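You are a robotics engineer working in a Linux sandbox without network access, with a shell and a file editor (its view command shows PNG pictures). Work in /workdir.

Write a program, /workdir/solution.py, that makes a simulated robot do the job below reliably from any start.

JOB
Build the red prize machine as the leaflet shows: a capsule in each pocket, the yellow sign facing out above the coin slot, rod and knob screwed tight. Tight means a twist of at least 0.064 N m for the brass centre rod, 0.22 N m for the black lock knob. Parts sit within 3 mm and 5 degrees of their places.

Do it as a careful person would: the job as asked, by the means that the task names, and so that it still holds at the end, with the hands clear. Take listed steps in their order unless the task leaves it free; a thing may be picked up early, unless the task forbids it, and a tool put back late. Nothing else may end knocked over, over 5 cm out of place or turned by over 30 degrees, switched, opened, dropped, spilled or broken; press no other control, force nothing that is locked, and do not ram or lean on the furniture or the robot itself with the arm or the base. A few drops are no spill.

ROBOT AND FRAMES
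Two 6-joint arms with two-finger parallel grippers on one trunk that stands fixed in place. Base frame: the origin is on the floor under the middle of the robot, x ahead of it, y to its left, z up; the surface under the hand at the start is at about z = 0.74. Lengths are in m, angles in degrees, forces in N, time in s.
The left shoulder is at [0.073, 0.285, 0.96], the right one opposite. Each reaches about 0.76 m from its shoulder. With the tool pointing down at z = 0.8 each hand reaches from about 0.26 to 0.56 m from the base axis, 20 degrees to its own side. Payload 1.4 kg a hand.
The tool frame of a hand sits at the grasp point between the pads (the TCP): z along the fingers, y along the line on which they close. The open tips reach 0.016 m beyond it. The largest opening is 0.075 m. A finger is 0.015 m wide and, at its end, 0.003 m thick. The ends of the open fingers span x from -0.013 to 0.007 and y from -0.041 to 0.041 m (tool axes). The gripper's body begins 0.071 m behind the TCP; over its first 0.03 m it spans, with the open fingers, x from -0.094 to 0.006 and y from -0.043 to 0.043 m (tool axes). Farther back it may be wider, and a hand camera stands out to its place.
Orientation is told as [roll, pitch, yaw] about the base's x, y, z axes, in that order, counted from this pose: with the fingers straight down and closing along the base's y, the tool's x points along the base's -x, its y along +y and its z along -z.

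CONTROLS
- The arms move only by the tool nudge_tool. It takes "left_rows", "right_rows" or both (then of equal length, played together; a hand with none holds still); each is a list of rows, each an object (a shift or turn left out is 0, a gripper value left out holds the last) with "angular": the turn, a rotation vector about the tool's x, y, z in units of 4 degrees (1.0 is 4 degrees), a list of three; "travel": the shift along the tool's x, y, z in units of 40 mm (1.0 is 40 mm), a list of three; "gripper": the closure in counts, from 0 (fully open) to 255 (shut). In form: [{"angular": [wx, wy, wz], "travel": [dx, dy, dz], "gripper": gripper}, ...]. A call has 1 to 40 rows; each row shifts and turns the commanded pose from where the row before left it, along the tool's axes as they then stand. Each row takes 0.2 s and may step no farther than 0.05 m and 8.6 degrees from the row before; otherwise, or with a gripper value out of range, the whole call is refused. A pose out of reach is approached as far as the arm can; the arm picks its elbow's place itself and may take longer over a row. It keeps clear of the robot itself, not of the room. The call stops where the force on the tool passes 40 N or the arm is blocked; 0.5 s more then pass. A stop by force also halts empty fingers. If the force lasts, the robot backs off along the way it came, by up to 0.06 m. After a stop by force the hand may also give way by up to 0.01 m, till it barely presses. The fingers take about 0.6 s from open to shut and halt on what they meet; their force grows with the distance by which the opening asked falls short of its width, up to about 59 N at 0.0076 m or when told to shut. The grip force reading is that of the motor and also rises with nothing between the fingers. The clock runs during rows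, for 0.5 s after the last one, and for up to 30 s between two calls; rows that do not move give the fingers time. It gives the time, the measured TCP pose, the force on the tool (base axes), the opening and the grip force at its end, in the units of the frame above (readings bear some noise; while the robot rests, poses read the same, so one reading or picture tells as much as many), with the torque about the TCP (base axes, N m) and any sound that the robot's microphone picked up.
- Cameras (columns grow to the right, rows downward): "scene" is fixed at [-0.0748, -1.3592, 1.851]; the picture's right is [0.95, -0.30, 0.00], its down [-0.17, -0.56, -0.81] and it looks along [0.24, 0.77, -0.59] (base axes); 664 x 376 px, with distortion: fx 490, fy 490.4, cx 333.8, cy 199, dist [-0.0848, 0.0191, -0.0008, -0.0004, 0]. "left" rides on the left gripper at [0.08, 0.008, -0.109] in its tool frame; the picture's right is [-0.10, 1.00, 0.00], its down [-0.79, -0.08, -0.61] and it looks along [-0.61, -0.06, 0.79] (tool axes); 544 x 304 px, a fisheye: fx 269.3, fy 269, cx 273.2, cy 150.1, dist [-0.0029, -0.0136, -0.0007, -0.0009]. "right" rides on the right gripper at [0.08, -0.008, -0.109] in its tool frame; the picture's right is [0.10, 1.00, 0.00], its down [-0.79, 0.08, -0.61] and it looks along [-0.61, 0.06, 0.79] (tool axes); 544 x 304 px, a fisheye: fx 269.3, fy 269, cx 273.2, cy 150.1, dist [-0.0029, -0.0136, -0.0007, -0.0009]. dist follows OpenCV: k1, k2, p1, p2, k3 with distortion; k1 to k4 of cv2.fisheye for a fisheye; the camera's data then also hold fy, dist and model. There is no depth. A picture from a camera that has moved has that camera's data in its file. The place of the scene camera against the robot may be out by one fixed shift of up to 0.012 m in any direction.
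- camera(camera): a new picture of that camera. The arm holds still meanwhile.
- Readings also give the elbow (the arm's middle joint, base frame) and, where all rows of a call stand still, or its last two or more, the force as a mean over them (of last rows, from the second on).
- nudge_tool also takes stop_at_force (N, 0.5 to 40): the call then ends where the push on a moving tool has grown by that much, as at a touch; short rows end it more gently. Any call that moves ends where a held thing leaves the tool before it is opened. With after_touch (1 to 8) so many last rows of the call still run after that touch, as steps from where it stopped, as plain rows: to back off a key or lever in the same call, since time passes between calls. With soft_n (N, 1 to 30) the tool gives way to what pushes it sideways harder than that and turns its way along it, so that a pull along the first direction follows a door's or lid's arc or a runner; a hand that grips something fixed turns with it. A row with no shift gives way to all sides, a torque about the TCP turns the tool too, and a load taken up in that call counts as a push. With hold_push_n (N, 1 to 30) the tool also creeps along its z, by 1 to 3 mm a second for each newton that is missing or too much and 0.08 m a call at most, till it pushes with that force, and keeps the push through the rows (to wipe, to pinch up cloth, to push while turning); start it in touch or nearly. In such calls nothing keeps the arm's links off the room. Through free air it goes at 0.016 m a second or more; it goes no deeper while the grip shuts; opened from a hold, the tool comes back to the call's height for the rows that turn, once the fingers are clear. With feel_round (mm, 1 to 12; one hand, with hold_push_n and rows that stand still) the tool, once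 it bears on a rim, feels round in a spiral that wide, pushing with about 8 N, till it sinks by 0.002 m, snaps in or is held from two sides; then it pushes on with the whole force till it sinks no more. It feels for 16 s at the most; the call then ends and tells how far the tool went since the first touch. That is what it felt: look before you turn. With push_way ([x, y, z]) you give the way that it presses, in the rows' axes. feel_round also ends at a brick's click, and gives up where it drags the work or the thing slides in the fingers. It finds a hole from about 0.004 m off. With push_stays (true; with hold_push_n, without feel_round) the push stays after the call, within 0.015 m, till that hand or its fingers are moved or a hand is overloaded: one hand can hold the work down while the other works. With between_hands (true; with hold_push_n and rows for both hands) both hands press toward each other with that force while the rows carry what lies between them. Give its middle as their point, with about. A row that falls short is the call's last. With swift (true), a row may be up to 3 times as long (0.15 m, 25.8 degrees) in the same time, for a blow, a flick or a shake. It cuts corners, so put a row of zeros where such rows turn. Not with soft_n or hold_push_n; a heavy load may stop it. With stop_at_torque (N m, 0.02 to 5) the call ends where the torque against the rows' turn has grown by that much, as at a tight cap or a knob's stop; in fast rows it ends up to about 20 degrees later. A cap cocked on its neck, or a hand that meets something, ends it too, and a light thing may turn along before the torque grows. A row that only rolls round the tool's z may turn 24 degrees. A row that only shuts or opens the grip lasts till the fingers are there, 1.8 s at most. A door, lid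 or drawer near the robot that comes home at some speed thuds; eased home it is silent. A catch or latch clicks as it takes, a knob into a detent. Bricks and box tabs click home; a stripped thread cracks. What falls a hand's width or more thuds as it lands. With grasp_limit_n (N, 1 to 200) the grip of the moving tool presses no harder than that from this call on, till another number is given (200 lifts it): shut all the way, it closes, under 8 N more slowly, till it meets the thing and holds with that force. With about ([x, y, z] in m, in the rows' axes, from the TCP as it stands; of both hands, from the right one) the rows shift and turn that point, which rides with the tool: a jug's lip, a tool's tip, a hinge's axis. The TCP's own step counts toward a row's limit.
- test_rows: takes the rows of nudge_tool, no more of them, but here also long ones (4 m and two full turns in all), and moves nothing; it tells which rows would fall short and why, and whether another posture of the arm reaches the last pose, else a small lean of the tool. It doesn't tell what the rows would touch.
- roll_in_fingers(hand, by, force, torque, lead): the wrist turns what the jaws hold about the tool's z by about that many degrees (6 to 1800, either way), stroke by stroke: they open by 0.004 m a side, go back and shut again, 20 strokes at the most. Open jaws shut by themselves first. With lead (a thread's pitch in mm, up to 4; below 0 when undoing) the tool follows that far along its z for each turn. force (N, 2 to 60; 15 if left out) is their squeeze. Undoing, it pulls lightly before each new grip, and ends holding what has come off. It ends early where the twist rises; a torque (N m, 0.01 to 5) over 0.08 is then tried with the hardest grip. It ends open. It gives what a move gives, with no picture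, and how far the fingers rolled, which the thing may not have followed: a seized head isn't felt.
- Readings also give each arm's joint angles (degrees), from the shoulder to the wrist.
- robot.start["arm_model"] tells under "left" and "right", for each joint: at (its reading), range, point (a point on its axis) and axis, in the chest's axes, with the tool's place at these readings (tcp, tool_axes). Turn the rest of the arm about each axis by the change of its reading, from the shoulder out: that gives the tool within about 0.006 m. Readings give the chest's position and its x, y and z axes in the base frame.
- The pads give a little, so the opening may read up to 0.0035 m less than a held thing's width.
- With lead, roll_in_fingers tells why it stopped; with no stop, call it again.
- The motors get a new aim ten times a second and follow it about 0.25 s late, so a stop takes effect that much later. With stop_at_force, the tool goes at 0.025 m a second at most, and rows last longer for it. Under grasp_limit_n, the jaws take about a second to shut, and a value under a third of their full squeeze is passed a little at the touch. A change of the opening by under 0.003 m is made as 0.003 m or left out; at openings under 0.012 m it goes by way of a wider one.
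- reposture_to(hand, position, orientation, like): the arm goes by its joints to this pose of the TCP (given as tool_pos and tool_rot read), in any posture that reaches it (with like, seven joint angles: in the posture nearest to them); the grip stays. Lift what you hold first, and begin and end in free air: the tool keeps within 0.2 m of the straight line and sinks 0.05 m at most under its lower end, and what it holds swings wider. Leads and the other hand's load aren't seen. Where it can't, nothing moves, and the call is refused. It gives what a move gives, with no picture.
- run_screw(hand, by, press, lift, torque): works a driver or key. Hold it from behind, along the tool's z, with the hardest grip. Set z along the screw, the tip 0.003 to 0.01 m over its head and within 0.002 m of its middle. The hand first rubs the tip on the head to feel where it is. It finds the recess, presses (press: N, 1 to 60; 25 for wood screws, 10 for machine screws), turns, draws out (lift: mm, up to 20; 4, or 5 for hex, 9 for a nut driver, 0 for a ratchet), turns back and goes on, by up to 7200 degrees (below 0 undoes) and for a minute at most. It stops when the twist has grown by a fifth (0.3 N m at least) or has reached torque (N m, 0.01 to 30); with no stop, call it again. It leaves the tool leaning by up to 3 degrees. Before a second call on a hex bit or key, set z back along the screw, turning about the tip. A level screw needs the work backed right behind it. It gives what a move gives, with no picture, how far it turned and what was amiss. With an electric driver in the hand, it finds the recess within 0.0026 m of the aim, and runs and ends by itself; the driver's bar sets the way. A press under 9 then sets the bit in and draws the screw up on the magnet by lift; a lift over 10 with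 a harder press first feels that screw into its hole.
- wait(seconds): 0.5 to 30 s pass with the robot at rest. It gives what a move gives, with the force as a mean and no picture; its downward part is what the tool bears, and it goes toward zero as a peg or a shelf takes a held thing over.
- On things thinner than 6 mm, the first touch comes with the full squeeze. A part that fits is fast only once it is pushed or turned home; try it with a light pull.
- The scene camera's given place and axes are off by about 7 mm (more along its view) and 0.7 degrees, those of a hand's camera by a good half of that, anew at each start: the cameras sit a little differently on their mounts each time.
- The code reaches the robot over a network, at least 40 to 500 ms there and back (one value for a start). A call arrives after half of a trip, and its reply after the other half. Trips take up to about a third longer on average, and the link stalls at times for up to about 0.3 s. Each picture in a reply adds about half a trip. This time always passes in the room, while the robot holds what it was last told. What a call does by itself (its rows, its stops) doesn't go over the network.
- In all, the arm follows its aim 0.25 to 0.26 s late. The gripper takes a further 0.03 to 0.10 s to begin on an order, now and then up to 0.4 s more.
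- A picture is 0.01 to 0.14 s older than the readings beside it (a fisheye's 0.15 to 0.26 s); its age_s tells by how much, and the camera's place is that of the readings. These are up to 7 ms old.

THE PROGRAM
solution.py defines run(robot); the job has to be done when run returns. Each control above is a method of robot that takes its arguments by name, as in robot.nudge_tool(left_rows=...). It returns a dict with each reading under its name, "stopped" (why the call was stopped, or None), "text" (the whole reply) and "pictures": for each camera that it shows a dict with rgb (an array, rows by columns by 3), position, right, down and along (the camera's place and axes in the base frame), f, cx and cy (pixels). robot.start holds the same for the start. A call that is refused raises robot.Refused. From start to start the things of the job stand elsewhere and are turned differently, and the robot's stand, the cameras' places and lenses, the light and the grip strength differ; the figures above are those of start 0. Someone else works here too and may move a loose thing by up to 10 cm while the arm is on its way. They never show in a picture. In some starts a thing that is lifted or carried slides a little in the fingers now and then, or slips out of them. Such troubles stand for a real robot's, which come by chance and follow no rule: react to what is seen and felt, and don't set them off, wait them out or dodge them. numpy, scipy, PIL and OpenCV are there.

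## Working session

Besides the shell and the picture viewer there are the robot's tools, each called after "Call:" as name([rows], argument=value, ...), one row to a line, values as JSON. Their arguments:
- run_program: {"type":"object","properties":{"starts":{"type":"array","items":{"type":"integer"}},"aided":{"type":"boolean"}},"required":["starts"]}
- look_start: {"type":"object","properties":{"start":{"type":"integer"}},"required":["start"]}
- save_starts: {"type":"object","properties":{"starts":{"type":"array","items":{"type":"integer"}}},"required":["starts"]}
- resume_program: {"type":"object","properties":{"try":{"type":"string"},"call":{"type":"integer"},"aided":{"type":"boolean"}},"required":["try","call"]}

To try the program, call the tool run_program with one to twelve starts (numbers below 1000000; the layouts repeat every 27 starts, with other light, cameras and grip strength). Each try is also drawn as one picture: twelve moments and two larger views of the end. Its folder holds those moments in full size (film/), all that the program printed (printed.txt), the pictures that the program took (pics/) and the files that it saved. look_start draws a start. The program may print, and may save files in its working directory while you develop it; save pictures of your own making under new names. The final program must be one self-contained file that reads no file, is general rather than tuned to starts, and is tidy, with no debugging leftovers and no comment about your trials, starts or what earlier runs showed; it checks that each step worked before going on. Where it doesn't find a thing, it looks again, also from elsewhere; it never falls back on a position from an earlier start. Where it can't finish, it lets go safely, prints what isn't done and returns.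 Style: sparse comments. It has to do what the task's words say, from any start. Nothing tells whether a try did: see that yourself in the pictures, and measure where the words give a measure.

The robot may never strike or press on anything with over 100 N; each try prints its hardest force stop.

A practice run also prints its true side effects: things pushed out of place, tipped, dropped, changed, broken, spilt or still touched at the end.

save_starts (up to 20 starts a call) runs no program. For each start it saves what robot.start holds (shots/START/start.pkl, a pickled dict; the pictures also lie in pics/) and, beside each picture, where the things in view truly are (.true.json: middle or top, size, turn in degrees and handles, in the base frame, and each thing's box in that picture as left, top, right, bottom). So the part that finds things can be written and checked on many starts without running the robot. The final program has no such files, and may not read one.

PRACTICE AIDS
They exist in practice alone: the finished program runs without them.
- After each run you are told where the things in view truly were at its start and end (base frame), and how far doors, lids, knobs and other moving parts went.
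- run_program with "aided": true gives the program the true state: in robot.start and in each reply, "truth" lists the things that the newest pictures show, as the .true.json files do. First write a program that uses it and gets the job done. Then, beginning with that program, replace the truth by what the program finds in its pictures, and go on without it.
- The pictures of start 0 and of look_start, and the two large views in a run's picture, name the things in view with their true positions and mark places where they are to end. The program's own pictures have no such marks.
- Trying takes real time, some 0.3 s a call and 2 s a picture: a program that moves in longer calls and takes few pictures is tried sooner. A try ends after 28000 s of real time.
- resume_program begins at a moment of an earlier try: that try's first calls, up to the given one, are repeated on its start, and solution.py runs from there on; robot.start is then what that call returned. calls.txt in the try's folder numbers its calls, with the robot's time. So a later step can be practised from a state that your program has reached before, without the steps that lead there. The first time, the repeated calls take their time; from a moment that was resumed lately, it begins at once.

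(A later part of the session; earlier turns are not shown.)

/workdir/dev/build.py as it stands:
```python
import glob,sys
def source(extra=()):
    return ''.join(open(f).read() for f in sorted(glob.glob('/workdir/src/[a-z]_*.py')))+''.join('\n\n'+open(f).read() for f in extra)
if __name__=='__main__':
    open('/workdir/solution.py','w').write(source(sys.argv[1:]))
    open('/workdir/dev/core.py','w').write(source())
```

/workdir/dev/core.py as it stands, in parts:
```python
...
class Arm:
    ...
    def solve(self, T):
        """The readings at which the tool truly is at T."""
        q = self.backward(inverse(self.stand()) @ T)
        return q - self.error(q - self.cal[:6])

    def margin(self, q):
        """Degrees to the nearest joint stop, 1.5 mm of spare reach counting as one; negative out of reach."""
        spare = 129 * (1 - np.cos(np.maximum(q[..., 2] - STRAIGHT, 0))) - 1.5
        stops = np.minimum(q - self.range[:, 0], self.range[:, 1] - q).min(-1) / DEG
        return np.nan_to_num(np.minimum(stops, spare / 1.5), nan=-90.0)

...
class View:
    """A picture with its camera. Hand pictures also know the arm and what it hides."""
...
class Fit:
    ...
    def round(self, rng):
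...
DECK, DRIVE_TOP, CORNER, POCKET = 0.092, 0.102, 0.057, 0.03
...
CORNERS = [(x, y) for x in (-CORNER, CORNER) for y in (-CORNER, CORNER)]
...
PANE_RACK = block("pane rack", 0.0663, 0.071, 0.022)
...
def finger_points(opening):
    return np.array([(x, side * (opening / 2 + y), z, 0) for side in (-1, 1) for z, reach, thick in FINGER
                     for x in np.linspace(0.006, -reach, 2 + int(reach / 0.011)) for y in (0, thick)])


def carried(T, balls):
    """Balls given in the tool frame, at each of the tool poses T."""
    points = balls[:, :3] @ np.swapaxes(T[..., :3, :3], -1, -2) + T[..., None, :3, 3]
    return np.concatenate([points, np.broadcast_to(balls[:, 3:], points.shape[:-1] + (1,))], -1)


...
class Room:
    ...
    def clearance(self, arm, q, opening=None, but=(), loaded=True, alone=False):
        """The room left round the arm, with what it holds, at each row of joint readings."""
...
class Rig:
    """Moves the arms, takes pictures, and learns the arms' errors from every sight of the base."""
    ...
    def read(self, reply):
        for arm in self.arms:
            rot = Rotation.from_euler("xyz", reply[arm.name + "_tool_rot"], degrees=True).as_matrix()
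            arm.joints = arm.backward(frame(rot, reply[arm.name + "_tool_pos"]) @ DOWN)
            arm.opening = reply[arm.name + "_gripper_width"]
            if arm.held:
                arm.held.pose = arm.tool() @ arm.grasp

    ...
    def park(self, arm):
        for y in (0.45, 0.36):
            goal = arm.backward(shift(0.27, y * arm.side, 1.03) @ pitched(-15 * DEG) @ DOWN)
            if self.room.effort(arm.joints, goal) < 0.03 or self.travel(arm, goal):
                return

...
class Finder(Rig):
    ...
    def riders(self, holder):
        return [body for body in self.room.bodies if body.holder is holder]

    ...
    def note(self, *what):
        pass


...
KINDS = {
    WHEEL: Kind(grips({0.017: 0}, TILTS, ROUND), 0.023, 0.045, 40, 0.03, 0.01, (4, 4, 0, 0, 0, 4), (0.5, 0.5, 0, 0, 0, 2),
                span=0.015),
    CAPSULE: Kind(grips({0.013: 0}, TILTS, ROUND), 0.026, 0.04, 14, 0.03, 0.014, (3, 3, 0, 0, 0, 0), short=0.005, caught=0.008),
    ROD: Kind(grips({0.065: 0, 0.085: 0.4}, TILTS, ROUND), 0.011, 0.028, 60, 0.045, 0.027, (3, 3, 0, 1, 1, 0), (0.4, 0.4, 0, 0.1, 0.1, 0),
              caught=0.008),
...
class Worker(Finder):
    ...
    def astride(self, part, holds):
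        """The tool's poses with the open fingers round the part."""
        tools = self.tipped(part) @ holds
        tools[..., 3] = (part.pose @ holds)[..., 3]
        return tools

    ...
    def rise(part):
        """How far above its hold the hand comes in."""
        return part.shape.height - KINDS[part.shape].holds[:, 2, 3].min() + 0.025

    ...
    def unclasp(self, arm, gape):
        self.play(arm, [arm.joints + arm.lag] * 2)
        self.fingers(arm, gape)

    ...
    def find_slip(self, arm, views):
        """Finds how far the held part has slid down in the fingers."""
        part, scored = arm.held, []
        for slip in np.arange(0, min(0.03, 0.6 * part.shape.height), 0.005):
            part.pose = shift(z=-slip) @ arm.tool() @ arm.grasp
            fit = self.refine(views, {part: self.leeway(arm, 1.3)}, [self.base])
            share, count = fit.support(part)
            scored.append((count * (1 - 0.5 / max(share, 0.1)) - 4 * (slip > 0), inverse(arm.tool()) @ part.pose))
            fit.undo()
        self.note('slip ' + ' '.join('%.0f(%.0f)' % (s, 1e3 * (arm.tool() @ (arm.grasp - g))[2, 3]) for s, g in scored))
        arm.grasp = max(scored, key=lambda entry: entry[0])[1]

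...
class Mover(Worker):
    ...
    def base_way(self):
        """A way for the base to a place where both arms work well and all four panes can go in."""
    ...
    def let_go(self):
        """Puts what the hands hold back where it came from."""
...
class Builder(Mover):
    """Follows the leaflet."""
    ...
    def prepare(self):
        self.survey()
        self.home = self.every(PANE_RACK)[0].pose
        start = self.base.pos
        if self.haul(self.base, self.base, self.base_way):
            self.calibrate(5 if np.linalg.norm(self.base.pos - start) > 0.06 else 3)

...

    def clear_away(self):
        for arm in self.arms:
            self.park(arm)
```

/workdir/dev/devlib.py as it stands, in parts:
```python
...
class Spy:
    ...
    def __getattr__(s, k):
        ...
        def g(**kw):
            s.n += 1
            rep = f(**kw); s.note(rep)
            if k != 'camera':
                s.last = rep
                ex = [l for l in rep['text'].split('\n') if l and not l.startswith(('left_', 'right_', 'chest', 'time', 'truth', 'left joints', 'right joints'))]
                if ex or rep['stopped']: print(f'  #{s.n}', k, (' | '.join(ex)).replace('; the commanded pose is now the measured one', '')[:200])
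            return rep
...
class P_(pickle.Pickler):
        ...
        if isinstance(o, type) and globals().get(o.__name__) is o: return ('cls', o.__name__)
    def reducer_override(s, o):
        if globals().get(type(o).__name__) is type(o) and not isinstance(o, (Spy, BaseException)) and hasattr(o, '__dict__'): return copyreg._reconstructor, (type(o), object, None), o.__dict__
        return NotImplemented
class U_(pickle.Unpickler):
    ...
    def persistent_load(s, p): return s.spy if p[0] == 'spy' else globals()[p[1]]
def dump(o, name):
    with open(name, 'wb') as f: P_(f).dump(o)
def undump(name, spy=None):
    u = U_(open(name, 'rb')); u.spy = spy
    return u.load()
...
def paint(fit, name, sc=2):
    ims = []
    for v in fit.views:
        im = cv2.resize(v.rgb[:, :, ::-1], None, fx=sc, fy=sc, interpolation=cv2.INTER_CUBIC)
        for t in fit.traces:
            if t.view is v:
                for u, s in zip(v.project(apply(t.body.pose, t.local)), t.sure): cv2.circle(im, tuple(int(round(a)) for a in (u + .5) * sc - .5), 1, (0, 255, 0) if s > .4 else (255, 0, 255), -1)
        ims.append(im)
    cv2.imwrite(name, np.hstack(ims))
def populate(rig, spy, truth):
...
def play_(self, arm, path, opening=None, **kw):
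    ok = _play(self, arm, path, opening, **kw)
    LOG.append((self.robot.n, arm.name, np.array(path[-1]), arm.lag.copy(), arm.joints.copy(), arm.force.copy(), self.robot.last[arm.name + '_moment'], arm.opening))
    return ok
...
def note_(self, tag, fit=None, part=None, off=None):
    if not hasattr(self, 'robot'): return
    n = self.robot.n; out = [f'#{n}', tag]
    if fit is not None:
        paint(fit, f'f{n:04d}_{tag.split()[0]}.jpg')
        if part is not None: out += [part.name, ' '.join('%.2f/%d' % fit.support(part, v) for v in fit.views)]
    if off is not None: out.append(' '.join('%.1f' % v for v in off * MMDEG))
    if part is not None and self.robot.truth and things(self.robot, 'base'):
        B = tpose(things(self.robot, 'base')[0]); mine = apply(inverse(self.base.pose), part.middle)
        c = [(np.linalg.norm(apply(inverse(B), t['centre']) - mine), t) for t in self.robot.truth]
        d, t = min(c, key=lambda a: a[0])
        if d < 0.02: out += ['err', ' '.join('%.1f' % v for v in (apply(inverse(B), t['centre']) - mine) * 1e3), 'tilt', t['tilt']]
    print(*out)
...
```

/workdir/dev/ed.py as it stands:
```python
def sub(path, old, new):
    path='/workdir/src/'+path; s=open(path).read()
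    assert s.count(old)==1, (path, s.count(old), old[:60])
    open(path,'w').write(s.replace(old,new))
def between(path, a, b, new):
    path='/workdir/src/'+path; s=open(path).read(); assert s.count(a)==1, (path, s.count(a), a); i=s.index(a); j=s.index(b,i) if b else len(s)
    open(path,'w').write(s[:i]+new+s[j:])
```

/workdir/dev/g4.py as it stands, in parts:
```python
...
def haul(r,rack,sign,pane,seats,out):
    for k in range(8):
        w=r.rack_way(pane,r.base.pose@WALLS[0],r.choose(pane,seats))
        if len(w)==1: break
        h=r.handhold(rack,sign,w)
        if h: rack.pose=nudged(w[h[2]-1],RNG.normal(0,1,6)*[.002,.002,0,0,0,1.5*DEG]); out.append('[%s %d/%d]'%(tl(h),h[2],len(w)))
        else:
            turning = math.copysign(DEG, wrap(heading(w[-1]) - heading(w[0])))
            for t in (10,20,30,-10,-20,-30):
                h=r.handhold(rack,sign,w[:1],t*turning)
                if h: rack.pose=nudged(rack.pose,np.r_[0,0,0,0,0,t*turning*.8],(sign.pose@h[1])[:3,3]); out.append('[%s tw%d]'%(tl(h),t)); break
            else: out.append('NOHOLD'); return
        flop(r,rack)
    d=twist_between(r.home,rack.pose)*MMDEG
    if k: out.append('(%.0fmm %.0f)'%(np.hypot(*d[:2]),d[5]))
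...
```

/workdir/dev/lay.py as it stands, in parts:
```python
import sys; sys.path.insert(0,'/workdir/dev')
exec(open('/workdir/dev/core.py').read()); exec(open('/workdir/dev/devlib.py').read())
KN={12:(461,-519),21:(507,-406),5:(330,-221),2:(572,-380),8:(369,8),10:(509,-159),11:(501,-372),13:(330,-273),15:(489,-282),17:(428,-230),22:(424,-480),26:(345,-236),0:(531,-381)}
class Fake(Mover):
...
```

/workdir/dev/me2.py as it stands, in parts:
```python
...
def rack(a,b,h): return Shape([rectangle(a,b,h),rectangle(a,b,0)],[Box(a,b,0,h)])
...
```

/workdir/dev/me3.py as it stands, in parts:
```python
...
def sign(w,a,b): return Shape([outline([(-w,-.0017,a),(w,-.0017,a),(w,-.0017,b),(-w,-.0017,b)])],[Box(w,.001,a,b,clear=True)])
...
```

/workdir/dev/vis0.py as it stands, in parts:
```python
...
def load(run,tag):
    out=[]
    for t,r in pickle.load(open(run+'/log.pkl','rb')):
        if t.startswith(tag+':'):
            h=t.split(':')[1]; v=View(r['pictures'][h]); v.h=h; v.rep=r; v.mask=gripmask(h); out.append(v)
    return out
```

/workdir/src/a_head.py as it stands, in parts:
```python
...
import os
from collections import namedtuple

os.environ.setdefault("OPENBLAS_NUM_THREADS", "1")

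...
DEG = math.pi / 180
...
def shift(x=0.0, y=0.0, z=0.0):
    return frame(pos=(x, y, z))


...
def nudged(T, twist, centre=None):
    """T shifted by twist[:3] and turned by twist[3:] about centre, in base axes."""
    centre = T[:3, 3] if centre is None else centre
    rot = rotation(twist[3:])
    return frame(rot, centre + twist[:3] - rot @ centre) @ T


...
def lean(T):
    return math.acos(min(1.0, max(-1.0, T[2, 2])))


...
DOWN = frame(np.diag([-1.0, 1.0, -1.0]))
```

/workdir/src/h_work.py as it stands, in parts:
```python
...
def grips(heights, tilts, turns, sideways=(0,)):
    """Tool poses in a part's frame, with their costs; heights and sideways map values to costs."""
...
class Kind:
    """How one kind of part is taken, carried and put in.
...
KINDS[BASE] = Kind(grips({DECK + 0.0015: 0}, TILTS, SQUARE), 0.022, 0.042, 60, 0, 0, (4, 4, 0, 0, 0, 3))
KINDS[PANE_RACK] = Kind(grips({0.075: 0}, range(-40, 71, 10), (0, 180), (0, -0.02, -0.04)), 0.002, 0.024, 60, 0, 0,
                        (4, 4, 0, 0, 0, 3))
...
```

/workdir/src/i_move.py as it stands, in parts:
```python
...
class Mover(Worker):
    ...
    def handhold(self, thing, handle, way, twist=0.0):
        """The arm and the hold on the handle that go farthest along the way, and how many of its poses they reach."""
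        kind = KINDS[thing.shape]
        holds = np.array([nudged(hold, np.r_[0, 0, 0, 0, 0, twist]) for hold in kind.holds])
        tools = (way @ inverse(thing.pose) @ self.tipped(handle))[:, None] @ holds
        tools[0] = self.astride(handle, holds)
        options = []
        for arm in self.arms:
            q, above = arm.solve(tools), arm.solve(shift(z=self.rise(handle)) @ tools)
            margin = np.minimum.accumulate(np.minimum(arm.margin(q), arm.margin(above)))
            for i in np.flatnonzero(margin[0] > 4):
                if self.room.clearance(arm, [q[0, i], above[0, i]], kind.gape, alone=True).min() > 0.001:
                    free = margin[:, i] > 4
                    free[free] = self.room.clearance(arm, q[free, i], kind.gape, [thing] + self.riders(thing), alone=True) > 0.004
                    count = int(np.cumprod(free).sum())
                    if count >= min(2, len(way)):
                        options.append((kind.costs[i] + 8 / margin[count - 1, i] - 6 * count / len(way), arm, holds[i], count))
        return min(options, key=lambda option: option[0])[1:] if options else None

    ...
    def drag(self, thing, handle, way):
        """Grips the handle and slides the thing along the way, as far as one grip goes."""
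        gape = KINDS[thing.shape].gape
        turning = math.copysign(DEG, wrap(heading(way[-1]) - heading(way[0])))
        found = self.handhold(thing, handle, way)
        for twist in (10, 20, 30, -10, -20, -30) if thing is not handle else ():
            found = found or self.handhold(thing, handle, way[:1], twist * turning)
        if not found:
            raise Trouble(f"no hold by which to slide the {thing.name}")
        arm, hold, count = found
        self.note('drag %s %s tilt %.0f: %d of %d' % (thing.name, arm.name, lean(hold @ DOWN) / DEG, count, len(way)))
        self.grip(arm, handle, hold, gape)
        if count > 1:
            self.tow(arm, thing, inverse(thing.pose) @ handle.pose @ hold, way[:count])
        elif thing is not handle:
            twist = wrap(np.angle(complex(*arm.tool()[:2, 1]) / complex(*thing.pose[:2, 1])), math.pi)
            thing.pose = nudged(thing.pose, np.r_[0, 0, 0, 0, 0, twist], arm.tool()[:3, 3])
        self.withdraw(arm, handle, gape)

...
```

```bash
cd /workdir && export OPENBLAS_NUM_THREADS=1; cat > /tmp/t.py <<'E'
exec(open('/workdir/dev/lay.py').read().split("if __name__")[0])
for n in (12,8):
    r=Fake(n); P=r.P; rack=P['grack'][0]; r.home=rack.pose; sign=P['sign'][0]
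    for b in r.riders(rack): b.slot=b.seat
    r.base.pose=r.base_way()[-1]
    for b,(x,y) in zip(P['post'],CORNERS): b.holder=r.base; b.seat=shift(x,y,DECK-.024)
    r.room.bodies.remove(P['rod'][0])
    a=r.right; k=KINDS[PANE_RACK]; print(r.rise(sign), r.room.wall, sign.pos, r.base.pos)
    for tw in (-40,-30,-20,10,20,30,40):
        holds=np.array([nudged(h,np.r_[0,0,0,0,0,tw*DEG]) for h in k.holds]); T=r.astride(sign,holds)
        q=np.array([a.solve(T),a.solve(shift(z=r.rise(sign))@T)]); m=a.margin(q)
        for i in np.argsort(-m.min(0))[:3]:
            print(tw,'%.0f'%(lean(holds[i]@DOWN)/DEG),holds[i][:3,3]*1e3,m[:,i].round(),(q[0,i]/DEG).round(),[(r.room.clearance(a,q[:,i],g,alone=True)*1e3).round() for g in (.024,.034)], (r.room.clearance(a,q[:,i],.03,r.riders(rack),alone=True)*1e3).round())
E
python3 /tmp/t.py
```

```text
0.042949829361287946 0.8260543762928516 [ 0.66 -0.29  0.74] [ 0.5  -0.11  0.74]
-40 70 [ 0.    0.   87.05] [27. 27.] [-12.  60.  73.  -6.  29. -37.] [array([-1., 19.]), array([-1., 19.])] [23. 60.]
-40 60 [ 0.    0.   89.06] [30. 26.] [-10.  60.  64.  15.  37. -46.] [array([-1., 19.]), array([-0., 19.])] [50. 60.]
-40 70 [20.   -0.   87.05] [26. 26.] [-14.  61.  69.  -1.  28. -40.] [array([-1., 19.]), array([-1., 19.])] [23. 60.]
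-30 70 [ 0.    0.   87.05] [17. 15.] [-13.  68.  52.  24.  22. -56.] [array([-1., 19.]), array([-0., 19.])] [25. 60.]
-30 70 [20.    0.   87.05] [10.  7.] [-15.  72.  43.  32.  21. -60.] [array([-1., 19.]), array([ 2., 19.])] [25. 60.]
-30 40 [-40.     0.    91.76] [7. 6.] [ -9.  71.  43.  49.  51. 111.] [array([-1., 18.]), array([-1., 19.])] [56. 60.]
-20 40 [ 0.    0.   91.76] [-90. -90.] [-13.  nan  nan  nan  49.  93.] [array([nan, nan]), array([nan, nan])] [nan nan]
-20 40 [-20.     0.    91.76] [-90. -90.] [-11.  nan  nan  nan  49.  95.] [array([nan, nan]), array([nan, nan])] [nan nan]
-20 40 [-40.     0.    91.76] [-90. -90.] [-9. nan nan nan 49. 98.] [array([nan, nan]), array([nan, nan])] [nan nan]
10 40 [ 0.    0.   91.76] [-90. -90.] [-11.  nan  nan  nan  54.  57.] [array([nan, nan]), array([nan, nan])] [nan nan]
10 40 [-20.     0.    91.76] [-90. -90.] [-10.  nan  nan  nan  53.  59.] [array([nan, nan]), array([nan, nan])] [nan nan]
10 40 [-40.     0.    91.76] [-90. -90.] [-8. nan nan nan 53. 61.] [array([nan, nan]), array([nan, nan])] [nan nan]
20 70 [ 0.    0.   87.05] [12.  9.] [ 14.  70.  46.  31. 158.  60.] [array([-1., 11.]), array([-0., 11.])] [ 1. 11.]
20 70 [-20.     0.    87.05] [7. 4.] [ 16.  74.  38.  40. 159.  65.] [array([-3.,  7.]), array([-3.,  7.])] [-3.  7.]
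20 60 [ 0.    0.   89.06] [ 4. -0.] [ 12.  73.  33.  47. 148.  65.] [array([-1., 19.]), array([-1., 21.])] [-1. 28.]
30 70 [ 0.    0.   87.05] [27. 27.] [ 13.  60.  70.  -2. 151.  40.] [array([-21.,  -0.]), array([-21.,  -0.])] [-21.  -0.]
30 70 [-20.     0.    87.05] [25. 25.] [ 16.  61.  68.   3. 153.  43.] [array([-21.,  -3.]), array([-21.,  -3.])] [-21.  -3.]
30 70 [-40.     0.    87.05] [23. 23.] [ 18.  63.  64.   8. 155.  46.] [array([-27.,  -8.]), array([-27.,  -8.])] [-27.  -8.]
40 60 [ 0.    0.   89.06] [42. 40.] [ 10.  55.  75.   1. 136.  36.] [array([-15.,  -9.]), array([-15.,  -9.])] [-15.  -9.]
40 60 [-20.     0.    89.06] [40. 38.] [ 13.  55.  73.   3. 138.  38.] [array([-20., -11.]), array([-20., -11.])] [-20. -11.]
40 60 [-40.     0.    89.06] [39. 35.] [ 15.  56.  71.   6. 139.  40.] [array([-26.,   1.]), array([-26.,   1.])] [-26.   1.]
0.042949829361287946 0.8160950620457676 [ 0.65 -0.15  0.74] [ 0.41 -0.03  0.74]
-40 40 [-40.     0.    91.76] [7. 3.] [  4.  73.  38.  55.  49. 106.] [array([-1., 17.]), array([-1., 18.])] [57. 60.]
-40 70 [ 0.    0.   87.05] [5. 2.] [  0.  76.  35.  41.  20. -65.] [array([-1., 19.]), array([-1., 19.])] [24. 60.]
-40 40 [-20.     0.    91.76] [ -1. -90.] [  2.  84.  16.  68.  49. 104.] [array([-1., nan]), array([-1., nan])] [57. nan]
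-30 40 [ 0.    0.   91.76] [-90. -90.] [ 0. nan nan nan 48. 88.] [array([nan, nan]), array([nan, nan])] [nan nan]
-30 40 [-20.     0.    91.76] [-90. -90.] [ 2. nan nan nan 48. 90.] [array([nan, nan]), array([nan, nan])] [nan nan]
-30 40 [-40.     0.    91.76] [-90. -90.] [ 4. nan nan nan 48. 92.] [array([nan, nan]), array([nan, nan])] [nan nan]
-20 40 [ 0.    0.   91.76] [-90. -90.] [ 0. nan nan nan 49. 75.] [array([nan, nan]), array([nan, nan])] [nan nan]
-20 40 [-20.     0.    91.76] [-90. -90.] [ 2. nan nan nan 49. 77.] [array([nan, nan]), array([nan, nan])] [nan nan]
-20 40 [-40.     0.    91.76] [-90. -90.] [ 4. nan nan nan 49. 79.] [array([nan, nan]), array([nan, nan])] [nan nan]
10 70 [ 0.    0.   87.05] [23. 20.] [ 27.  65.  58.  18. 155.  52.] [array([ 1., 20.]), array([ 3., 22.])] [19. 31.]
10 70 [-20.     0.    87.05] [21. 19.] [ 29.  66.  56.  23. 156.  57.] [array([ 5., 20.]), array([ 7., 20.])] [13. 20.]
10 70 [-40.     0.    87.05] [19. 16.] [ 31.  66.  53.  29. 158.  61.] [array([ 0., 11.]), array([ 0., 11.])] [ 0. 11.]
20 70 [ 0.    0.   87.05] [30. 30.] [ 26.  58.  76.  -8. 148.  36.] [array([-6., 18.]), array([-6., 18.])] [-6. 18.]
20 60 [-20.     0.    89.06] [34. 30.] [ 26.  58.  67.  14. 141.  47.] [array([-5., 19.]), array([-5., 21.])] [-5. 24.]
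20 60 [ 0.    0.   89.06] [34. 30.] [ 24.  58.  67.  12. 140.  44.] [array([-1., 19.]), array([ 4., 21.])] [ 7. 34.]
30 60 [ 0.    0.   89.06] [46. 46.] [ 23.  53.  79.  -3. 132.  32.] [array([-0., 19.]), array([-1., 19.])] [ 5. 23.]
30 60 [-20.     0.    89.06] [44. 44.] [ 25.  52.  80.  -2. 134.  34.] [array([-14.,  15.]), array([-14.,  15.])] [-14.  15.]
30 60 [-40.     0.    89.06] [43. 43.] [ 27.  52.  80.  -1. 135.  36.] [array([-18.,   7.]), array([-18.,   7.])] [-18.   7.]
40 60 [ 0.    0.   89.06] [55. 55.] [ 21.  50.  87. -14. 123.  23.] [array([-1., 17.]), array([-0., 17.])] [10. 17.]
40 60 [-20.     0.    89.06] [53. 53.] [ 24.  49.  88. -14. 125.  24.] [array([-3.,  4.]), array([-3.,  4.])] [-3.  4.]
40 60 [-40.     0.    89.06] [51. 51.] [ 26.  49.  88. -13. 127.  26.] [array([-17.,  -5.]), array([-17.,  -5.])] [-17.  -5.]
```

```bash
cd /workdir && export OPENBLAS_NUM_THREADS=1; cat > /tmp/e3.py <<'E'
exec(open('/workdir/dev/ed.py').read())
between('h_work.py','KINDS[PANE_RACK] =','WALLS =','''KINDS[PANE_RACK] = Kind(grips({0.075: 0, 0.085: 1.5}, range(-40, 71, 10), (0, 180), (0.02, 0, -0.02, -0.04)), 0.002, 0.028, 60,
                        0, 0, (4, 4, 0, 0, 0, 3))
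''')
sub('i_move.py','''        holds = np.array([nudged(hold, np.r_[0, 0, 0, 0, 0, twist]) for hold in kind.holds])
''','''        pads = carried(kind.holds, finger_points(0))[..., :3]
        holds = np.array([nudged(hold, np.r_[0, 0, 0, 0, 0, twist], pad[pad[:, 2] < handle.shape.height].mean(0))
                          for hold, pad in zip(kind.holds, pads)])
''')
sub('i_move.py','for twist in (10, 20, 30, -10, -20, -30) if','for twist in (10, 20, 30, -10, -20, -30, 40, -40) if')
E
python3 /tmp/e3.py; sed -i 's/for t in (10,20,30,-10,-20,-30):/for t in (10,20,30,-10,-20,-30,40,-40):/' dev/g4.py; python3 dev/build.py dev/devlib.py dev/y1.py; (python3 dev/g4.py 5 15 17 > /tmp/g4b.txt 2>&1 &); python3 dev/g4.py 12 8 11; sleep 3; cat /tmp/g4b.txt
```

```text
12 base 196mm -10 r 0.60 0.47 [r 50 14/14] wheel 40 40 40 30 r20 20 20 40 20 | [50 tw30] [60 tw10] [50 tw10] [50 12/12] (136mm 81) 30 30 40 [50 12/13] (39mm 26) s60
8 base 208mm 0 r 0.48 0.45 [l 40 14/14] knob 20 20 20 20 r20 20 20 30 20 | [60 tw10] [70 13/13] (172mm 58) 30 30 40 [40 11/11] (36mm 23) s40
11 base 242mm -100 r 0.50 0.40 [r 50 4/22] wheel 20 20 20 20 r20 10 10 20 10 | [20 tw10] [50 13/13] (127mm -58) 20 20 30 [10 16/16] (41mm 18) s30
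5 base 197mm 10 r 0.51 0.40 [r 30 14/14] wheel 20 20 20 20 r20 10 20 20 10 | [50 tw10] [60 12/12] (115mm 59) 30 20 30 [30 9/9] (34mm 24) s30
15 base 109mm 10 r 0.41 0.46 [l 20 8/8] 10 10 10 10 r20 40 20 20 10 | [60 3/12] [20 12/12] (106mm 60) 30 30 50 [10 17/17] (37mm -15) s50
17 base 47mm -90 r 0.59 0.39 [r 10 12/12] knob 30 30 20 20 r20 20 10 20 10 | [40 tw10] [20 tw10] [40 10/12] (104mm -55) 30 20 30 [10 14/16] [0 3/3] (35mm 25) s40
```

```bash
cd /workdir && export OPENBLAS_NUM_THREADS=1; cat > /tmp/e4.py <<'E'
exec(open('/workdir/dev/ed.py').read())
between('j_job.py','    def clear_away(',None,'''    def clear_away(self):
        """Empties both hands and takes them clear of the work."""
        for _ in range(3):
            with suppress(Trouble):
                self.let_go()
        for arm in self.arms:
            if not arm.held:
                self.unclasp(arm, min(arm.opening + 0.012, 0.075))
            self.park(arm)


def run(robot):
    builder = Builder(robot)
    steps = [builder.wheel, builder.capsules, builder.rod, builder.posts, builder.panes, builder.lid, builder.knob]
    try:
        builder.prepare()
        while steps:
            steps[0]()
            del steps[0]
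        print("The prize machine is built.")
    except (Trouble, robot.Refused) as trouble:
        print(f"Stopped: {trouble}. Not done: {', '.join(step.__name__ for step in steps)}.")
    builder.clear_away()
''')
sub('a_head.py','from collections import namedtuple\n','from collections import namedtuple\nfrom contextlib import suppress\n')
sub('h_work.py','''        part, scored = arm.held, []
''','''        part, scored = arm.held, []
        self.note('SNAP', (arm, views))
''')
s=open('/workdir/dev/devlib.py').read()
s=s.replace('''    def reducer_override(s, o):
''','''    def reducer_override(s, o):
        if type(o) is View: return copyreg._reconstructor, (View, object, None), {**o.__dict__, 'rgb': None, 'image': None, 'hues': None, 'blind': None, 'png': cv2.imencode('.png', o.blind)[1].tobytes()}
''')
s=s.replace('''def dump(o, name):''','''def vset_(s, d):
    s.__dict__.update(d); s.blind = cv2.imdecode(np.frombuffer(d['png'], np.uint8), 0)
View.__setstate__ = vset_
_view = Rig.view
def view_(self, arm):
    v = _view(self, arm); v.n = self.robot.n
    return v
Rig.view = view_
def dump(o, name):''')
s=s.replace("arm.force.copy()","self.robot.last[arm.name + '_contact_force']")
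s=s.replace('''    n = self.robot.n; out = [f'#{n}', tag]
''','''    n = self.robot.n; out = [f'#{n}', tag]
    if tag == 'SNAP': return dump((self, fit), f's{n:04d}.pkl')
''')
s=s.replace("cv2.imwrite(name, np.hstack(ims))","cv2.imwrite(name, np.hstack(ims), [cv2.IMWRITE_JPEG_QUALITY, 80])")
s=s.replace("""split('\\n')[-3:]]""","""split('\\n')[-2:-1]]""")
open('/workdir/dev/devlib.py','w').write(s)
E
python3 /tmp/e4.py; python3 dev/build.py dev/devlib.py dev/y1.py; python3 -m pyflakes dev/core.py 2>/dev/null; cat > /tmp/t.py <<'E'
exec(open('/workdir/dev/core.py').read()); exec(open('/workdir/dev/devlib.py').read())
class R: 
    start=pickle.load(open('/workdir/shots/0/start.pkl','rb')); Refused=Exception
r=Builder(Spy(R())); dump(r,'/tmp/x.pkl'); r=undump('/tmp/x.pkl'); print(os.path.getsize('/tmp/x.pkl'), r.left.window.blind.mean())
E
python3 /tmp/t.py; df -h /workdir | tail -1; du -sh runs
```

```text
23738 0.36748379450464397
/dev/vda        252G  2.2G   79G   3% /
691M	runs
```

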